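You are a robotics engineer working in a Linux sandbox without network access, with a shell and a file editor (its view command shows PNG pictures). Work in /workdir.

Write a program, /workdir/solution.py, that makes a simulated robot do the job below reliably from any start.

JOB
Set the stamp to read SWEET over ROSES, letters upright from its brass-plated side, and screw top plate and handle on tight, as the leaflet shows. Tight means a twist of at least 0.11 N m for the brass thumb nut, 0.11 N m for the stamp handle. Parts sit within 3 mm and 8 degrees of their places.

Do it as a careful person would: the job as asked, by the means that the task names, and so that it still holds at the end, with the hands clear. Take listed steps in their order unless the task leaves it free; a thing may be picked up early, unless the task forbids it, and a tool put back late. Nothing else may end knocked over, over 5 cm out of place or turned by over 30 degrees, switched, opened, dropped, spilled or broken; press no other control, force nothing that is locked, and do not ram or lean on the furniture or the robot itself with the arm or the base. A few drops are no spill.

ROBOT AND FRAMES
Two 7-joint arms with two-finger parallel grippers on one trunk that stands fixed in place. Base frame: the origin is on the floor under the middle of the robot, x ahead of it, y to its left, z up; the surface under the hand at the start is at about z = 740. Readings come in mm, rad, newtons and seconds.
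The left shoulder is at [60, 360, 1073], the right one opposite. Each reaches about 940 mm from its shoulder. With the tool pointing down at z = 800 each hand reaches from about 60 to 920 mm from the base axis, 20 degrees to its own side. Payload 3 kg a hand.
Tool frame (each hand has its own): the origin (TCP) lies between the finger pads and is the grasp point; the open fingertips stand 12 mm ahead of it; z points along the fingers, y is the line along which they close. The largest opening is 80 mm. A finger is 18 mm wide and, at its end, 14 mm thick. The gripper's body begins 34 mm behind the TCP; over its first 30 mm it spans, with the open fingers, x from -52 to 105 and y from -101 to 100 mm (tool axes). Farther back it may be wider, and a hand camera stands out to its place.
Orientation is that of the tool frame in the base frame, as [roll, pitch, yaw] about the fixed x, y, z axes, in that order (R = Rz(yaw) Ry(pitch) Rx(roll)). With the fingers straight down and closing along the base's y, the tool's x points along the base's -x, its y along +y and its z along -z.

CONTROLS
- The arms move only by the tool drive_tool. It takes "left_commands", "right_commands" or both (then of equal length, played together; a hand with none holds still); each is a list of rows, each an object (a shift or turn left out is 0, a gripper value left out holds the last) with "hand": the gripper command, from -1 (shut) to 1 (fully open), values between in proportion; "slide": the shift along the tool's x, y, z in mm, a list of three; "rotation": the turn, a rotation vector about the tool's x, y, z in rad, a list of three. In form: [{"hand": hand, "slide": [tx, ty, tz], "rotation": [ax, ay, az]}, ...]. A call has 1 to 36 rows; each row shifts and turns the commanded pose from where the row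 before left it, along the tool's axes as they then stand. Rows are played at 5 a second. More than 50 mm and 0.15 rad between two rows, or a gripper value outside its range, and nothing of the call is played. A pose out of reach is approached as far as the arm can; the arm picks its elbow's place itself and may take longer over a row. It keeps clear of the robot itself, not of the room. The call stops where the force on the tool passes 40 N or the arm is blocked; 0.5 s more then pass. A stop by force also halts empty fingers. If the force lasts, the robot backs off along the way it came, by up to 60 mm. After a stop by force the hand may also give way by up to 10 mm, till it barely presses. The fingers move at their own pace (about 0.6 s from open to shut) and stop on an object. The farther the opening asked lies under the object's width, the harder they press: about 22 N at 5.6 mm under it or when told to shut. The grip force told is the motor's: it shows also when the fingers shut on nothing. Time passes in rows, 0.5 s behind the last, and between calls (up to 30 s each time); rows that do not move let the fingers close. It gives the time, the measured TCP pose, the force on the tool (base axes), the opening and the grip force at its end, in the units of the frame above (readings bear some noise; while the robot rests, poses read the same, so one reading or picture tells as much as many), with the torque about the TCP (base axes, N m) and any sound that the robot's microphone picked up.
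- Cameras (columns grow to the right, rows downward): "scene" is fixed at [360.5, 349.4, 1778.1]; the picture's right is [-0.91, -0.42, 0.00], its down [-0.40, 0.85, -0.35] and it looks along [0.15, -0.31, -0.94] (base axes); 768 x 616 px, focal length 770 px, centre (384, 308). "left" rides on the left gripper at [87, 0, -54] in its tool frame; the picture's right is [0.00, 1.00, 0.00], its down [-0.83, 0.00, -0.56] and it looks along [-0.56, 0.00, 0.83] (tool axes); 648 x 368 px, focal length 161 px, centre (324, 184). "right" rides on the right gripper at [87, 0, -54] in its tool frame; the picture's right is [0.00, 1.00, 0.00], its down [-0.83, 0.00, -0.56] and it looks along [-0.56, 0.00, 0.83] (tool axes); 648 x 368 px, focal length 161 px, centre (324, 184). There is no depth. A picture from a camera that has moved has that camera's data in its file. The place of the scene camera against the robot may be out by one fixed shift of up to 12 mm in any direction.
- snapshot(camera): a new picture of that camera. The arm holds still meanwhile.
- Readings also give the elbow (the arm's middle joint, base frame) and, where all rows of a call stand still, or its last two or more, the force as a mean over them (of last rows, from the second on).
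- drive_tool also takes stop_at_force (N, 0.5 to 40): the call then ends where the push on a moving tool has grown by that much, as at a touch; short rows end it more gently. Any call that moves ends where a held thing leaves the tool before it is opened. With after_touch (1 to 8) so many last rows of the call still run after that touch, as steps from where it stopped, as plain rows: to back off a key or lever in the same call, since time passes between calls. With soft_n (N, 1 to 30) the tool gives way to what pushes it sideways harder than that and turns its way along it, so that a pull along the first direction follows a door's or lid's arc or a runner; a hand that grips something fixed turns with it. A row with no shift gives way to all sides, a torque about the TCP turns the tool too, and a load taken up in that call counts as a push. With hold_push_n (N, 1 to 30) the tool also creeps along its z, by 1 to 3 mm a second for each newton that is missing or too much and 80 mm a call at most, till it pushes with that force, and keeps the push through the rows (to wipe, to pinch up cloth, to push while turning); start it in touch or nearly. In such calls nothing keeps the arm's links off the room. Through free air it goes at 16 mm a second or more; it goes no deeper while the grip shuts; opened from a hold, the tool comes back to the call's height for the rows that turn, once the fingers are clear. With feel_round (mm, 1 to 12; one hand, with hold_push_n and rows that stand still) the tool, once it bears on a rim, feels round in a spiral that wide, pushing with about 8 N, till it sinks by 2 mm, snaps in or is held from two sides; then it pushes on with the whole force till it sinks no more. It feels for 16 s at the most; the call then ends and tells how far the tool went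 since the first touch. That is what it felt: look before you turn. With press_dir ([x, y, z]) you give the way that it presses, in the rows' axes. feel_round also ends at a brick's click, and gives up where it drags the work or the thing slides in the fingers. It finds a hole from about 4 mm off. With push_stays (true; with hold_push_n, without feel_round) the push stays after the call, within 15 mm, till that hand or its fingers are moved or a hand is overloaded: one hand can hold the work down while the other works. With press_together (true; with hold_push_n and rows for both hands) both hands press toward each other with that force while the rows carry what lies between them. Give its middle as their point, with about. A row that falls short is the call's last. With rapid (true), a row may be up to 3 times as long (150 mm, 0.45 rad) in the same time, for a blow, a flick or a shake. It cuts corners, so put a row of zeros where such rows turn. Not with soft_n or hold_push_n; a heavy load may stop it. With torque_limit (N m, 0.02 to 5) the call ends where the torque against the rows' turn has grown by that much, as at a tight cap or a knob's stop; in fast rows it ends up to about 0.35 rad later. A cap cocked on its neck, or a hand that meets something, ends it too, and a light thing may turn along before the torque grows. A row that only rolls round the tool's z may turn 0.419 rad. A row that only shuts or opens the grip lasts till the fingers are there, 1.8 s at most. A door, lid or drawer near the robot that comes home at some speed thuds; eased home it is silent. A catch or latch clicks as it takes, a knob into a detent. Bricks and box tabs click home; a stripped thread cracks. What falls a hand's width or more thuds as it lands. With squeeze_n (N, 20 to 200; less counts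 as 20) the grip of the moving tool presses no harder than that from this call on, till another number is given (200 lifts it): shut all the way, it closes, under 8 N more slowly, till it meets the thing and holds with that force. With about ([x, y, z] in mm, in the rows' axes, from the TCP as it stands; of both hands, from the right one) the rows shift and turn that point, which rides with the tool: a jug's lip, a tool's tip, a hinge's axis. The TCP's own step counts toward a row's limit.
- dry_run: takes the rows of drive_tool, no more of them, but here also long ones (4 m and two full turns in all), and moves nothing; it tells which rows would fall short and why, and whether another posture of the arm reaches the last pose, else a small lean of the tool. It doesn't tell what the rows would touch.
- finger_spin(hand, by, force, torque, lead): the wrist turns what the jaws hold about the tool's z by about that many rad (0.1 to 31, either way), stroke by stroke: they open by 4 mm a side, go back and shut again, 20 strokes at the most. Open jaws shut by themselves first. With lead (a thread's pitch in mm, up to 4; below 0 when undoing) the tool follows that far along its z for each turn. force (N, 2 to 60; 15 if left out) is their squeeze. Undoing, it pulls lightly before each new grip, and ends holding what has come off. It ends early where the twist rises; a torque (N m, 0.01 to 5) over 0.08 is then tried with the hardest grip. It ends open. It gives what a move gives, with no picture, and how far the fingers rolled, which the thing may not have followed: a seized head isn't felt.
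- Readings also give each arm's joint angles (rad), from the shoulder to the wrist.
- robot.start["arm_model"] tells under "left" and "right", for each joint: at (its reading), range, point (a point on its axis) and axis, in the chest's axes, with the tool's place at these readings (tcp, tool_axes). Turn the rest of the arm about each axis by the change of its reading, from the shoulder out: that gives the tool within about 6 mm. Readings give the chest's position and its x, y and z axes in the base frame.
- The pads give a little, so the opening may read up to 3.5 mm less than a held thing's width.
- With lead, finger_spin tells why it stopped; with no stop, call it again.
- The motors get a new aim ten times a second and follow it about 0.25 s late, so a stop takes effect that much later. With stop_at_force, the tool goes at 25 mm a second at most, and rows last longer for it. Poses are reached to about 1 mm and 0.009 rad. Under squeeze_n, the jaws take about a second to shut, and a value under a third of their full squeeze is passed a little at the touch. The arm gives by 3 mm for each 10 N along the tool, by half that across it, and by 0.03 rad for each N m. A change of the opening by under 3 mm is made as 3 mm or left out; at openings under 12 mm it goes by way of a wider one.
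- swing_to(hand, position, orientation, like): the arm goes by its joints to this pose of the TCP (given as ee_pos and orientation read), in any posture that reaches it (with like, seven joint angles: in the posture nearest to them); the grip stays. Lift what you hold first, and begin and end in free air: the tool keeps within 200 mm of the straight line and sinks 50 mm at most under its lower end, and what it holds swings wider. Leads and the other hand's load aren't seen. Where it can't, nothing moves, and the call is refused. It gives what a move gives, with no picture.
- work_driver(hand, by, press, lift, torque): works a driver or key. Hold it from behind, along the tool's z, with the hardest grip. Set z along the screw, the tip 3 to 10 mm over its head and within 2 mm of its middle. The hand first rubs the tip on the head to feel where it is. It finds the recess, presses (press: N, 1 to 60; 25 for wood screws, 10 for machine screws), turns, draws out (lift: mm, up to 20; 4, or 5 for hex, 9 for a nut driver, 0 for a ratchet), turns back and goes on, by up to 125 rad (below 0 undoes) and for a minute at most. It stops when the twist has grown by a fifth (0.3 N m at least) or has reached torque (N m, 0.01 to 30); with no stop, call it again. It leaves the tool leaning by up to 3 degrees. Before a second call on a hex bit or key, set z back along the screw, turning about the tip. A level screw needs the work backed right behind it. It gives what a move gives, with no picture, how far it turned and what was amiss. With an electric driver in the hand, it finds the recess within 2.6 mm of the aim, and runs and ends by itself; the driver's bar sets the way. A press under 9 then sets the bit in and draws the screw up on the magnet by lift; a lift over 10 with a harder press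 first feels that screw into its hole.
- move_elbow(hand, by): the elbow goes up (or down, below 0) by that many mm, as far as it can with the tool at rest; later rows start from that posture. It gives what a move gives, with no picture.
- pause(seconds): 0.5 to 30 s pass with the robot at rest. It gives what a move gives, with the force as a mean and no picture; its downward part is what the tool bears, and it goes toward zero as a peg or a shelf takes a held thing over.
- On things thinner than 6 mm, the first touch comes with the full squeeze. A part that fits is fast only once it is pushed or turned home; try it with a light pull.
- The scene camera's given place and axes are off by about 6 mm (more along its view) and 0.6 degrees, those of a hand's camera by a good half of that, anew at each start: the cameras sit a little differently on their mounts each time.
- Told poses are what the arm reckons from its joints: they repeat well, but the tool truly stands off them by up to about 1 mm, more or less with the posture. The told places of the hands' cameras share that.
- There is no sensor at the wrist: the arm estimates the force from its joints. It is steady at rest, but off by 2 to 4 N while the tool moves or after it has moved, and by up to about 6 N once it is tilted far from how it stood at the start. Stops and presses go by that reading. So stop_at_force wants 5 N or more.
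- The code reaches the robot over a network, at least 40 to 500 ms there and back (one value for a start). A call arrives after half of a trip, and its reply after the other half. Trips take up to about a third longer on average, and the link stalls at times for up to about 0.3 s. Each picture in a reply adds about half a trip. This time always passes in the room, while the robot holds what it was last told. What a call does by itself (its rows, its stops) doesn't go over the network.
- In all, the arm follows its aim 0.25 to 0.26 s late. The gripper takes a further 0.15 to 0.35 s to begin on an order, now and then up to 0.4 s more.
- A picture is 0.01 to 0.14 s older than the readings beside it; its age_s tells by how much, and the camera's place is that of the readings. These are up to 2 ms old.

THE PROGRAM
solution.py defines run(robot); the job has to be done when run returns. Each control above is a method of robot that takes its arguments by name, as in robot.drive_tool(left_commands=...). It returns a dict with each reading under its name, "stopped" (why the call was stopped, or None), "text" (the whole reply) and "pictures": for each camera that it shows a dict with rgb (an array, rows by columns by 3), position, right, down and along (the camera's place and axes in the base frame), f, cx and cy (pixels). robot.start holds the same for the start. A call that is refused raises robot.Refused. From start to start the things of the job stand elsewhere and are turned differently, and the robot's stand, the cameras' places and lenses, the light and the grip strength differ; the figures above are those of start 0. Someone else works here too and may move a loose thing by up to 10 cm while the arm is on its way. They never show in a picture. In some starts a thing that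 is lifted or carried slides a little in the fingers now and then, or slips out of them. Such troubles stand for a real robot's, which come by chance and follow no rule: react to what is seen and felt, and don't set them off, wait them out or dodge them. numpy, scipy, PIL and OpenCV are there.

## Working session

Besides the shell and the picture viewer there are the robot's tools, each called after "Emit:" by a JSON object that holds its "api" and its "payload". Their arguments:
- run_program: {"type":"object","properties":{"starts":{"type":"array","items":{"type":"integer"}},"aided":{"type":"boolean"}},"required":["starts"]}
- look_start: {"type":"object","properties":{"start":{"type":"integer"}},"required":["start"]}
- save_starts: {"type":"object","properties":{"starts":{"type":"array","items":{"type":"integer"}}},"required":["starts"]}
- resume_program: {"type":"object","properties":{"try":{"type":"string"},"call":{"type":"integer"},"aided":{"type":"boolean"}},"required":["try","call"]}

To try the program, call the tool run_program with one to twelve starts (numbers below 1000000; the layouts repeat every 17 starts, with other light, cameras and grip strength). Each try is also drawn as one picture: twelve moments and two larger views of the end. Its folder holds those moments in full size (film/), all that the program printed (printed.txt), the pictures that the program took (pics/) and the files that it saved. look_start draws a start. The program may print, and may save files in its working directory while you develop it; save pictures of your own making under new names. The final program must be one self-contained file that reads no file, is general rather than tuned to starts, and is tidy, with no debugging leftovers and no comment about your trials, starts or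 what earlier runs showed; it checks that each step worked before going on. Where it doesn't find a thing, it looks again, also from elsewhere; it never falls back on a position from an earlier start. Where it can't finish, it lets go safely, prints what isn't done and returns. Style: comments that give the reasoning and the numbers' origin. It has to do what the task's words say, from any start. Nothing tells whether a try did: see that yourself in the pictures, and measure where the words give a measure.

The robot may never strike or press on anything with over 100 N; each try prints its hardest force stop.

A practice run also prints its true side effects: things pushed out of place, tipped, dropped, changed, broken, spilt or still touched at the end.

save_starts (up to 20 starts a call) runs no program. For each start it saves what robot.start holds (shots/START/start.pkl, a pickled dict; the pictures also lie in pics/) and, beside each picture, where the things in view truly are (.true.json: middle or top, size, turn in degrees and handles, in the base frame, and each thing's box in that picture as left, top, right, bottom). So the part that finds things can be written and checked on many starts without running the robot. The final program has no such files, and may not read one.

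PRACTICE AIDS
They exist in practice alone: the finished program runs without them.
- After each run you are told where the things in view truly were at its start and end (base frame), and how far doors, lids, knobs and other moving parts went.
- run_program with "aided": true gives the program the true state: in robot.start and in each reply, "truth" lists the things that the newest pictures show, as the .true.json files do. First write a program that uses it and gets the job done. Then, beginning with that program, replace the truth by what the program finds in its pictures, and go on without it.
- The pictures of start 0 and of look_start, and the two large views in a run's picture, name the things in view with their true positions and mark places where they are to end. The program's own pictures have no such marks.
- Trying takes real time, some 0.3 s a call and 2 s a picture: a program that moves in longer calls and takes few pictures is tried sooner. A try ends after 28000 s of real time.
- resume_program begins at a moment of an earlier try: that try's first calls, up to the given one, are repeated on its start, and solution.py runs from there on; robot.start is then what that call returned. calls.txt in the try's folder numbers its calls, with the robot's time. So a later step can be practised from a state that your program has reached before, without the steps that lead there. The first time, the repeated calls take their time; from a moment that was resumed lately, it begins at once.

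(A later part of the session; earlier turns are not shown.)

View /workdir/viz/a.png

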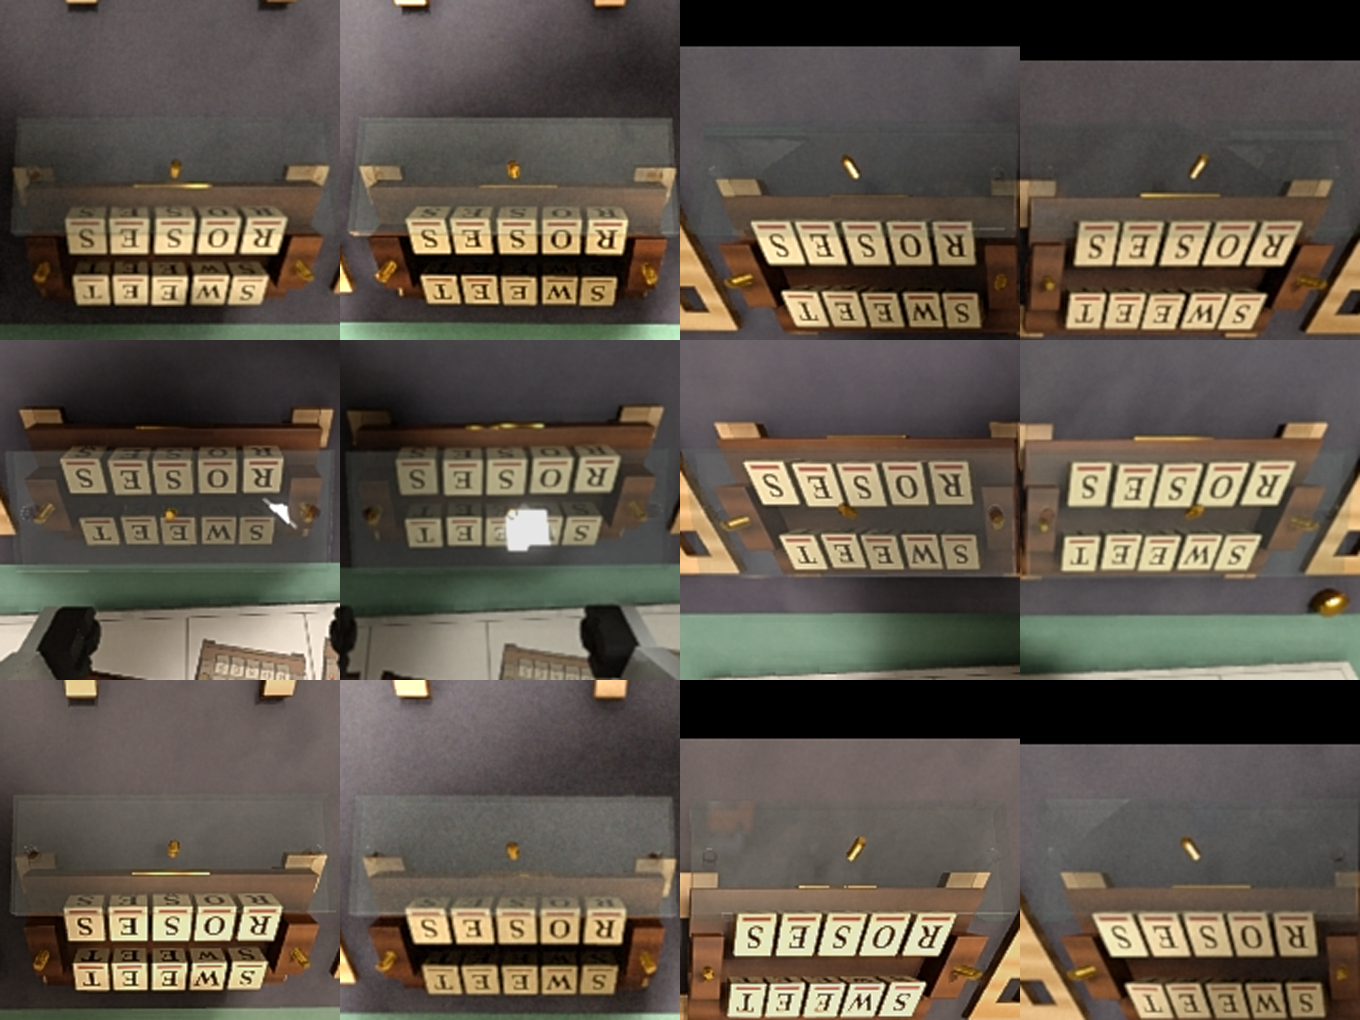

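```bash
cd /workdir && ls && wc -l src/*.py && cat dev/build.sh && cat src/a_head.py src/b_geom.py
```

```text
__pycache__
dev
pics
runs
shots
solution.py
src
start0
viz
   44 src/a_head.py
  161 src/b_geom.py
  222 src/c_view.py
  561 src/d_parts.py
  189 src/e_arm.py
  239 src/f_plan.py
  497 src/g_job.py
 1913 total
#!/bin/bash
# build.sh [extra files...]  -> solution.py
cd /workdir; cat src/*.py "$@" > solution.py; python3 -m py_compile solution.py && wc -l solution.py
"""Set the title stamp to SWEET over ROSES and screw its plate and handle on.

Plan
  1. Find the project board and calibrate both hand cameras on its racks.
  2. Survey the table for the loose parts.
  3. Follow the leaflet: far row, near row, top plate, thumb nuts, handle.

Each part is looked at again right before it is gripped, measured in the fingers and
checked in its place. A part that lies on its side is first stood up, and one that
cannot go to its place in one grip is first set down nearer. After any mishap the part
is searched for anew and the step is repeated.

Units are mm, rad, N and N m. A pose is a 4 x 4 matrix.
"""
from dataclasses import dataclass
from functools import lru_cache
from itertools import product

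import cv2
import numpy as np
from scipy import ndimage, optimize
from scipy.spatial.transform import Rotation

# --------------------------------------------------------------------------------------
# Dimensions, measured in calibrated hand-camera pictures. The kit's frame lies on the
# table under the holder's middle; x points away from the brass plate, y to the left.
# --------------------------------------------------------------------------------------
TABLE_Z = 740.0                     # from the task; each arm makes it exact by a touch
BOARD_TOP, RACK_TOP, REST_TOP = 9.0, 16.0, 17.0
DECK_TOP = 27.0                     # the holder's face with the pockets
POST_TOP = 43.0                     # its two posts, level with the seated letters
STUD_TOP, STUD_Y, STUD_RADIUS = 56.0, 67.0, 2.5
POCKET, POCKET_PITCH, ROW_X = 16.0, 22.0, 17.0
RACK_HOLE = 16.5
RACK_HOLES = [(x, side * 187.0 + y) for side in (1, -1)
              for x, y in ((20, -52), (20, 0), (20, 52), (-40, -26), (-40, 26))]
REST_X = -125.0                     # middle of the two rests that carry the plate

HEAD, STEM, RUBBER = 19.0, 15.0, 13.0           # widths of a letter block's three steps
BLOCK_HEIGHT, HEAD_FOOT, STEM_FOOT = 32.0, 16.0, 3.0
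PLATE_WIDTH, PLATE_LENGTH, PLATE_THICK, PLATE_STUD = 58.0, 152.0, 6.0, 8.0

WORDS = ("SWEET", "ROSES")          # far row, near row


class Mishap(Exception):
    """A step went wrong in a way that a fresh attempt may mend."""


# --------------------------------------------------------------------------------------
# Geometry
# --------------------------------------------------------------------------------------
def rot(axis, angle):
    return Rotation.from_euler(axis, angle).as_matrix()


def make_pose(origin=(0, 0, 0), axes=np.eye(3)):
    pose = np.eye(4)
    pose[:3, :3], pose[:3, 3] = axes, origin
    return pose


def flat_pose(x, y, z, yaw):
    return make_pose((x, y, z), rot("z", yaw))


def small_pose(six):
    """The pose of a shift (first three numbers) and a rotation vector (last three)."""
    return make_pose(six[:3], Rotation.from_rotvec(six[3:]).as_matrix())


def carry(pose, points):
    return np.asarray(points, float) @ pose[:3, :3].T + pose[:3, 3]


def yaw_of(pose):
    return float(np.arctan2(pose[1, 0], pose[0, 0]))


def wrap(angle):
    return (angle + np.pi) % (2 * np.pi) - np.pi


def unit(v):
    return v / np.maximum(np.linalg.norm(v, axis=-1, keepdims=True), 1e-9)


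def bell(x, width):
    """A bell curve with long tails, for errors that are now and then much larger."""
    return (1 + (x / width) ** 2 / 5) ** -3


inv = np.linalg.inv
UP = np.array([0.0, 0.0, 1.0])


@dataclass
class Box:
    """A cuboid, by its least and greatest corner in the frame of a pose."""
    low: tuple
    high: tuple
    pose: np.ndarray = None

    def __post_init__(self):
        self.low, self.high = np.array(self.low, float), np.array(self.high, float)
        self.pose = np.eye(4) if self.pose is None else self.pose

    def moved(self, pose):
        return Box(self.low, self.high, pose @ self.pose)

    def corners(self):
        return carry(self.pose, list(product(*zip(self.low, self.high))))

    def distance(self, points):
        """Distance of each point from the surface, below zero inside."""
        local = carry(inv(self.pose), points)
        out = np.maximum(self.low - local, local - self.high)
        return np.linalg.norm(np.maximum(out, 0), axis=-1) + np.minimum(out.max(-1), 0)

    def crossing(self, starts, ends, grow=0.0):
        """The share of each line's length at which it enters; infinite if it misses."""
        back = inv(self.pose)
        start = carry(back, starts)
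        way = carry(back, ends) - start
        way[np.abs(way) < 1e-9] = 1e-9
        a, b = (self.low - grow - start) / way, (self.high + grow - start) / way
        enter, leave = np.minimum(a, b).max(-1), np.maximum(a, b).min(-1)
        return np.where((enter < leave) & (leave > 0), enter, np.inf)

    def top(self, points):
        """The height of its upper side at these places; minus infinity beside it."""
        ground = np.asarray(points) * (1, 1, 0)
        return 2000 * (1 - self.crossing(ground + 2000 * UP, ground))

    def surface(self, spacing):
        """Points all over its faces."""
        ticks = [np.linspace(a, b, int(np.ceil((b - a) / spacing)) + 1)
                 for a, b in zip(self.low, self.high)]
        grid = np.stack(np.meshgrid(*ticks), -1).reshape(-1, 3)
        return carry(self.pose, grid[((grid == self.low) | (grid == self.high)).any(1)])


def slab(x, y, size_x, size_y, bottom, top):
    return Box((x - size_x / 2, y - size_y / 2, bottom), (x + size_x / 2, y + size_y / 2, top))


BOARD = slab(-55, 0, 260, 600, 0, BOARD_TOP)
RACKS = [slab(-10, side * 187, 100, 144, 0, RACK_TOP) for side in (1, -1)]
RESTS = [slab(REST_X, side * 33, 36, 10, 0, REST_TOP) for side in (1, -1)]
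CRADLE = slab(0, 0, 86, 166, 0, RACK_TOP)       # the corner stops round the holder
DECK = slab(0, 0, 72, 152, BOARD_TOP, DECK_TOP)
POSTS = [slab(0, side * STUD_Y, 32, 16, DECK_TOP, POST_TOP) for side in (1, -1)]
STUDS = [slab(0, side * STUD_Y, 5, 5, POST_TOP, STUD_TOP) for side in (1, -1)]
FIXTURES = RACKS + RESTS + [CRADLE, DECK] + POSTS + STUDS
# Where a loose part may rest: the table round the board, the board, the racks, and the
# holder, on which a block can be deep in a pocket, in its mouth, or on top of others.
SHELVES = ([slab(-300, 0, 230, 1040, -1, 0), slab(165, 0, 180, 1040, -1, 0)]
           + [slab(-55, side * 410, 260, 220, -1, 0) for side in (1, -1)] + [BOARD] + RACKS + [DECK]
           + [slab(0, 0, 50, 110, 0, top) for top in (DECK_TOP - 16, DECK_TOP - 3, POST_TOP)])
POCKETS = [(x, (2 - k) * POCKET_PITCH) for x in (ROW_X, -ROW_X) for k in range(5)]
BLOCK = [slab(0, 0, HEAD, HEAD, HEAD_FOOT, BLOCK_HEIGHT),
         slab(0, 0, STEM, STEM, STEM_FOOT, HEAD_FOOT),
         slab(0, 0, RUBBER, RUBBER, 0, STEM_FOOT)]


def hand_boxes(opening):
    """The gripper in its tool frame: the task's figures, refined from pictures of it."""
    boxes = [Box((-21, -102, -70), (21, 102, -34)),             # body
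             Box((-32, -102, -125), (32, 102, -70)),
             Box((-52, -18, -90), (-28, 18, -40)),              # the box on its back
             Box((-18, -15, -24), (18, 15, 0), make_pose((83, 0, -52), rot("y", -0.6))),
             Box((20, -8, -104), (90, 8, -72)),                 # camera, above, and its stalk
             Box((-60, -60, -280), (60, 60, -125))]             # wrist
    for side in (1, -1):
        for inner, outer, half, low, high in ((0, 14, 9, -8, 12), (3, 21, 10, -21, -8),
                                              (6, 28, 11, -34, -21)):
            a, b = sorted((side * (opening / 2 + inner), side * (opening / 2 + outer)))
            boxes.append(Box((-half, a, low), (half, b, high)))
    return boxes


CAMERA = np.array([87.0, 0.0, -54.0])       # in the tool's frame
DOWN = np.diag([-1.0, 1.0, -1.0])


def tool_pose(position, yaw=0.0, lean=0.0):
    """Fingers down, closing along a level line. At yaw 0 the camera is on the robot's
    side. A lean above 0 turns the tool about the closing line and lifts the camera."""
    return make_pose(position, rot("z", yaw) @ DOWN @ rot("y", lean))


def tool_angles(tool):
    """Yaw and lean of a tool pose."""
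    yaw = np.arctan2(-tool[0, 1], tool[1, 1])
    along = DOWN @ rot("z", -yaw) @ tool[:3, 2]
    return float(yaw), float(np.arctan2(along[0], along[2]))


def shifted(pose, shift):
    return make_pose(pose[:3, 3] + shift, pose[:3, :3])


def at_height(pose, z):
    return shifted(pose, UP * (z - pose[2, 3]))
```

```bash
cd /workdir && cat src/c_view.py
```

```text
# --------------------------------------------------------------------------------------
# Pictures and model fitting
# --------------------------------------------------------------------------------------
class View:
    """A hand camera's picture, with the tool's pose and opening when it was taken."""

    def __init__(self, picture, tool, opening, mount):
        self.rgb = picture["rgb"]
        u, _, vt = np.linalg.svd(np.array([picture[k] for k in ("right", "down", "along")]).T)
        self.told = make_pose(picture["position"], u @ vt)
        self.focal = picture["f"]
        self.centre = np.array([picture["cx"], picture["cy"]]) - 0.5    # of pixel indices
        self.tool, self.opening = tool, opening
        self.lifted = 0.0       # how much higher than told the hand has turned out to be
        self.set_mount(mount)
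        self.free = self.outside([box.moved(tool) for box in hand_boxes(opening)], 3)

    def set_mount(self, mount):
        """Correct the told camera pose by how the camera really sits on its mount."""
        self.camera = self.told @ small_pose(mount)
        self.eye = self.camera[:3, 3]

    def correct(self, change):
        """Correct the pose from which the picture was taken."""
        self.camera, self.tool = change @ self.camera, change @ self.tool
        self.eye, self.lifted = self.camera[:3, 3], self.lifted + change[2, 3]

    def depth(self, points):
        return (np.asarray(points) - self.eye) @ self.camera[:3, 2]

    def project(self, points):
        local = (np.asarray(points) - self.eye) @ self.camera[:3, :3]
        return local[..., :2] / np.maximum(local[..., 2:], 1e-3) * self.focal + self.centre

    def on_level(self, pixels, z):
        """Where the pixels' lines of sight meet the level plane at height z."""
        flat = (np.asarray(pixels, float) - self.centre) / self.focal
        way = np.concatenate([flat, np.ones_like(flat[..., :1])], -1) @ self.camera[:3, :3].T
        return self.eye + way * (z - self.eye[2]) / way[..., 2:]

    def outside(self, boxes, margin):
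        """A mask of the pixels that lie at least margin pixels off all these boxes."""
        covered = np.zeros(self.rgb.shape[:2], np.uint8)
        for box in boxes:
            points = box.corners()
            if self.depth(points).min() < 15:           # cut off what is behind the lens
                points = box.surface(12)
                points = points[self.depth(points) >= 15]
            if len(points):
                hull = cv2.convexHull(np.round(self.project(points)).astype(np.int32))
                cv2.fillConvexPoly(covered, hull, 1)
        return 1 - cv2.dilate(covered, np.ones((2 * margin + 1,) * 2, np.uint8))

    def sees(self, points, mask=None):
        """Whether each point falls in the picture and clear of the hand itself."""
        pixels = self.project(points)
        inside = ((pixels > 2) & (pixels < np.array(self.rgb.shape[1::-1]) - 3)).all(-1)
        mask = self.free if mask is None else mask
        return inside & (sample(mask, pixels, cv2.INTER_NEAREST) > 0)


def sample(image, pixels, method=cv2.INTER_LINEAR):
    """The image's values at an array of pixel places of any shape."""
    flat = np.clip(pixels.reshape(-1, 2), -9999, 9999).astype(np.float32)
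    count, width = len(flat), 1024                      # remap wants a bounded 2-D map
    grid = np.zeros(((count // width + 1) * width, 2), np.float32)
    grid[:count] = flat
    values = cv2.remap(image, grid.reshape(-1, width, 2), None, method,
                       borderMode=cv2.BORDER_REPLICATE)
    return values.reshape((-1,) + image.shape[2:])[:count].reshape(pixels.shape[:-1] + image.shape[2:])


def level_grid(centre, half_x, half_y, step):
    """Points on the level plane through centre; rows run along x, columns along y."""
    xs, ys = (np.arange(-int(half / step), int(half / step) + 1) * step for half in (half_x, half_y))
    return np.stack(np.meshgrid(xs, ys, [0.0], indexing="ij"), -1)[:, :, 0] + centre


def rim(x, y, z, size_x, size_y, bright_inside, spacing=3.0):
    """Edge samples round a level rectangle, as rows of point, tangent, way to the dark."""
    rows = []
    for axis, side in product((0, 1), (1, -1)):
        out, along = np.eye(3)[axis] * side, np.eye(3)[1 - axis]
        reach, length = (size_x, size_y)[axis] / 2, (size_y, size_x)[axis] - 3.0
        for t in np.linspace(-length / 2, length / 2, int(length / spacing) + 1):
            rows.append([(x, y, z) + out * reach + along * t, along, out if bright_inside else -out])
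    return np.array(rows)


def edge_frames(view, pose, edges):
    """Pixels of posed edge samples, and unit normals in the picture toward the dark side."""
    points = carry(pose, edges[:, 0])
    pixels = view.project(points)
    along, dark = (view.project(points + 0.1 * edges[:, k] @ pose[:3, :3].T) - pixels for k in (1, 2))
    normal = unit(along)[:, ::-1] * (1, -1)
    return pixels, normal * np.where((normal * dark).sum(1) < 0, -1, 1)[:, None]


def edge_slopes(image, pixels, normals, reach):
    """How steeply the image falls along each normal, in quarter pixels out to +-reach."""
    steps = np.arange(-reach - 1, reach + 1.1, 0.25)
    lines = pixels[:, None] + normals[:, None] * steps[:, None]
    beside = normals[:, None, ::-1] * (0.7, -0.7)
    profile = sum(sample(image, lines + k * beside) for k in (-1, 0, 1)) / 3
    slope = -4 * ndimage.gaussian_filter1d(profile, 2.0, axis=1, order=1)
    return steps[4:-4], slope[:, 4:-4]


def find_edges(image, pixels, normals, reach, least):
    """The steepest fall near each pixel: its place, and whether there is a clear one."""
    steps, slope = edge_slopes(image, pixels, normals, reach)
    if slope.ndim == 3:                                 # colours: a change either way counts
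        slope = np.linalg.norm(slope, axis=2)
    best = (slope * (1 - 0.3 * (steps / reach) ** 2)).argmax(1)
    inner, rows = np.clip(best, 1, len(steps) - 2), np.arange(len(pixels))
    before, peak, after = (slope[rows, inner + k] for k in (-1, 0, 1))
    between = np.clip(0.5 * (before - after) / np.minimum(before - 2 * peak + after, -1e-6), -2, 2)
    return pixels + normals * (steps[inner] + between / 4)[:, None], (best == inner) & (peak > least)


def fit_edges(place, spread, sights, reaches=(4, 2.5, 1.5)):
    """Fit parameters so that a model's edges fall on those in the pictures.

    place(x) gives the model's pose for the parameters x, which start at zero and have
    the prior deviations spread. sights(pose) lists, for each picture, the view, the
    image to search, the least slope that counts and the edge samples that it shows.
    Returns the parameters and the share of the samples that agree with them.
    """
    spread = np.array(spread, float)
    x, share = np.zeros(len(spread)), 0.0
    for reach in reaches:
        found, total = [], 0
        for view, image, least, edges in sights(place(x)):
            if len(edges):
                pixels, normals = edge_frames(view, place(x), edges)
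                spots, clear = find_edges(image, pixels, normals, reach, least)
                found.append((view, edges[clear, 0], spots[clear], normals[clear]))
                total += len(edges)
        if sum(len(points) for _, points, _, _ in found) < 8:
            return x, 0.0

        def misfit(x):
            pose = place(x)
            return np.concatenate([((view.project(carry(pose, points)) - spots) * normals).sum(1)
                                   for view, points, spots, normals in found])

        for _ in range(4):
            error = misfit(x)
            slopes = np.array([(misfit(x + step) - error) / step.sum()
                               for step in np.diag(spread * 1e-3)]).T
            # Cauchy weights. Neighbouring samples err together, so each counts as one of 1 px.
            weighted = slopes.T / (1 + (error / (0.25 * reach)) ** 2)
            x = x - np.linalg.solve(weighted @ slopes + np.diag(spread ** -2.0),
                                    weighted @ error + x / spread ** 2)
        share = float((np.abs(misfit(x)) < 0.8).sum() / total)
    return x, share


RACK_EDGES = np.vstack([rim(-10, side * 187, RACK_TOP, 100, 144, True, 5) for side in (1, -1)]
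                       + [rim(x, y, RACK_TOP, RACK_HOLE, RACK_HOLE, False) for x, y in RACK_HOLES])


def red_of(view):
    return view.rgb[..., 0].astype(np.float32)


def rack_sights(views, kit):
    """The racks' edges, pale on the dark board, where the pictures show them large enough."""
    points = carry(kit, RACK_EDGES[:, 0])
    for view in views:
        shown = view.sees(points) & (np.linalg.norm(points - view.eye, axis=1) < 480)
        yield view, red_of(view), 5.0, RACK_EDGES[shown]


def find_kit(views):
    """The kit's frame, by its two pale racks on the dark board; None if it isn't seen."""
    step = 5.0
    grid = level_grid((620, 0, TABLE_Z + RACK_TOP), 620, 760, step)
    total, weights = np.zeros((2,) + grid.shape[:2], np.float32)
    for view in views:
        colour = sample(view.rgb, view.project(grid)).astype(np.float32)
        weight = view.sees(grid) / np.linalg.norm(grid - view.eye, axis=-1) ** 4
        total += weight * np.clip(colour[..., 0] - colour[..., 2], 0, 110)
        weights += weight
    warmth = total / np.maximum(weights, 1e-20)
    patch, matches = level_grid((0, 0, 5), 350, 350, step), []
    for yaw in np.radians(np.arange(-180, 180, 3)):
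        local = patch @ rot("z", yaw)
        board = BOARD.distance(local) < 0
        racks = np.any([rack.distance(local) < 0 for rack in RACKS], 0)
        pattern = np.where(board, racks + 0.5 * (DECK.distance(local + 10 * UP) < 0), 0)
        pattern = np.where(board, pattern - pattern[board].mean(), 0).astype(np.float32)
        sums = [cv2.filter2D(image, -1, kernel.astype(np.float32), borderType=cv2.BORDER_CONSTANT)
                for image, kernel in ((warmth, pattern), (warmth, board), (warmth ** 2, board))]
        variance = np.maximum(sums[2] - sums[1] ** 2 / board.sum(), 25.0 * board.sum())
        score = sums[0] / np.sqrt(variance * (pattern ** 2).sum())
        x, y, _ = grid[np.unravel_index(score.argmax(), score.shape)]
        matches.append((score.max(), yaw, flat_pose(x, y, TABLE_Z, yaw)))
    # The outline is nearly the same after half a turn; the racks' holes decide.
    _, best_yaw, _ = max(matches, key=lambda m: m[0])
    fits = []
    for turn in (0, np.pi):
        guess = max((m for m in matches if abs(wrap(m[1] - best_yaw - turn)) < 0.2), key=lambda m: m[0])[2]
        x, share = fit_edges(lambda x: guess @ flat_pose(*x), (15, 15, 4, 0.05),
                             lambda kit: rack_sights(views, kit), (6, 5, 4, 3, 2))
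        fits.append((share, guess @ flat_pose(*x)))
    share, kit = max(fits, key=lambda fit: fit[0])
    return kit if share > 0.3 else None


def calibrate(views, kit):
    """Fit one camera's mount and the kit's frame to views of the racks from many sides."""
    def place(x):
        for view in views:
            view.set_mount(x[3:])
        return kit @ flat_pose(x[0], x[1], 0, x[2])

    # The mount's deviations are the task's, about 3 mm and 0.3 degrees, with some to spare.
    x, share = fit_edges(place, (8, 8, 0.03, 4, 4, 6, 0.007, 0.007, 0.007),
                         lambda pose: rack_sights(views, pose), (8, 6, 4, 3, 2, 1.5))
    return x[3:], place(x), share
```

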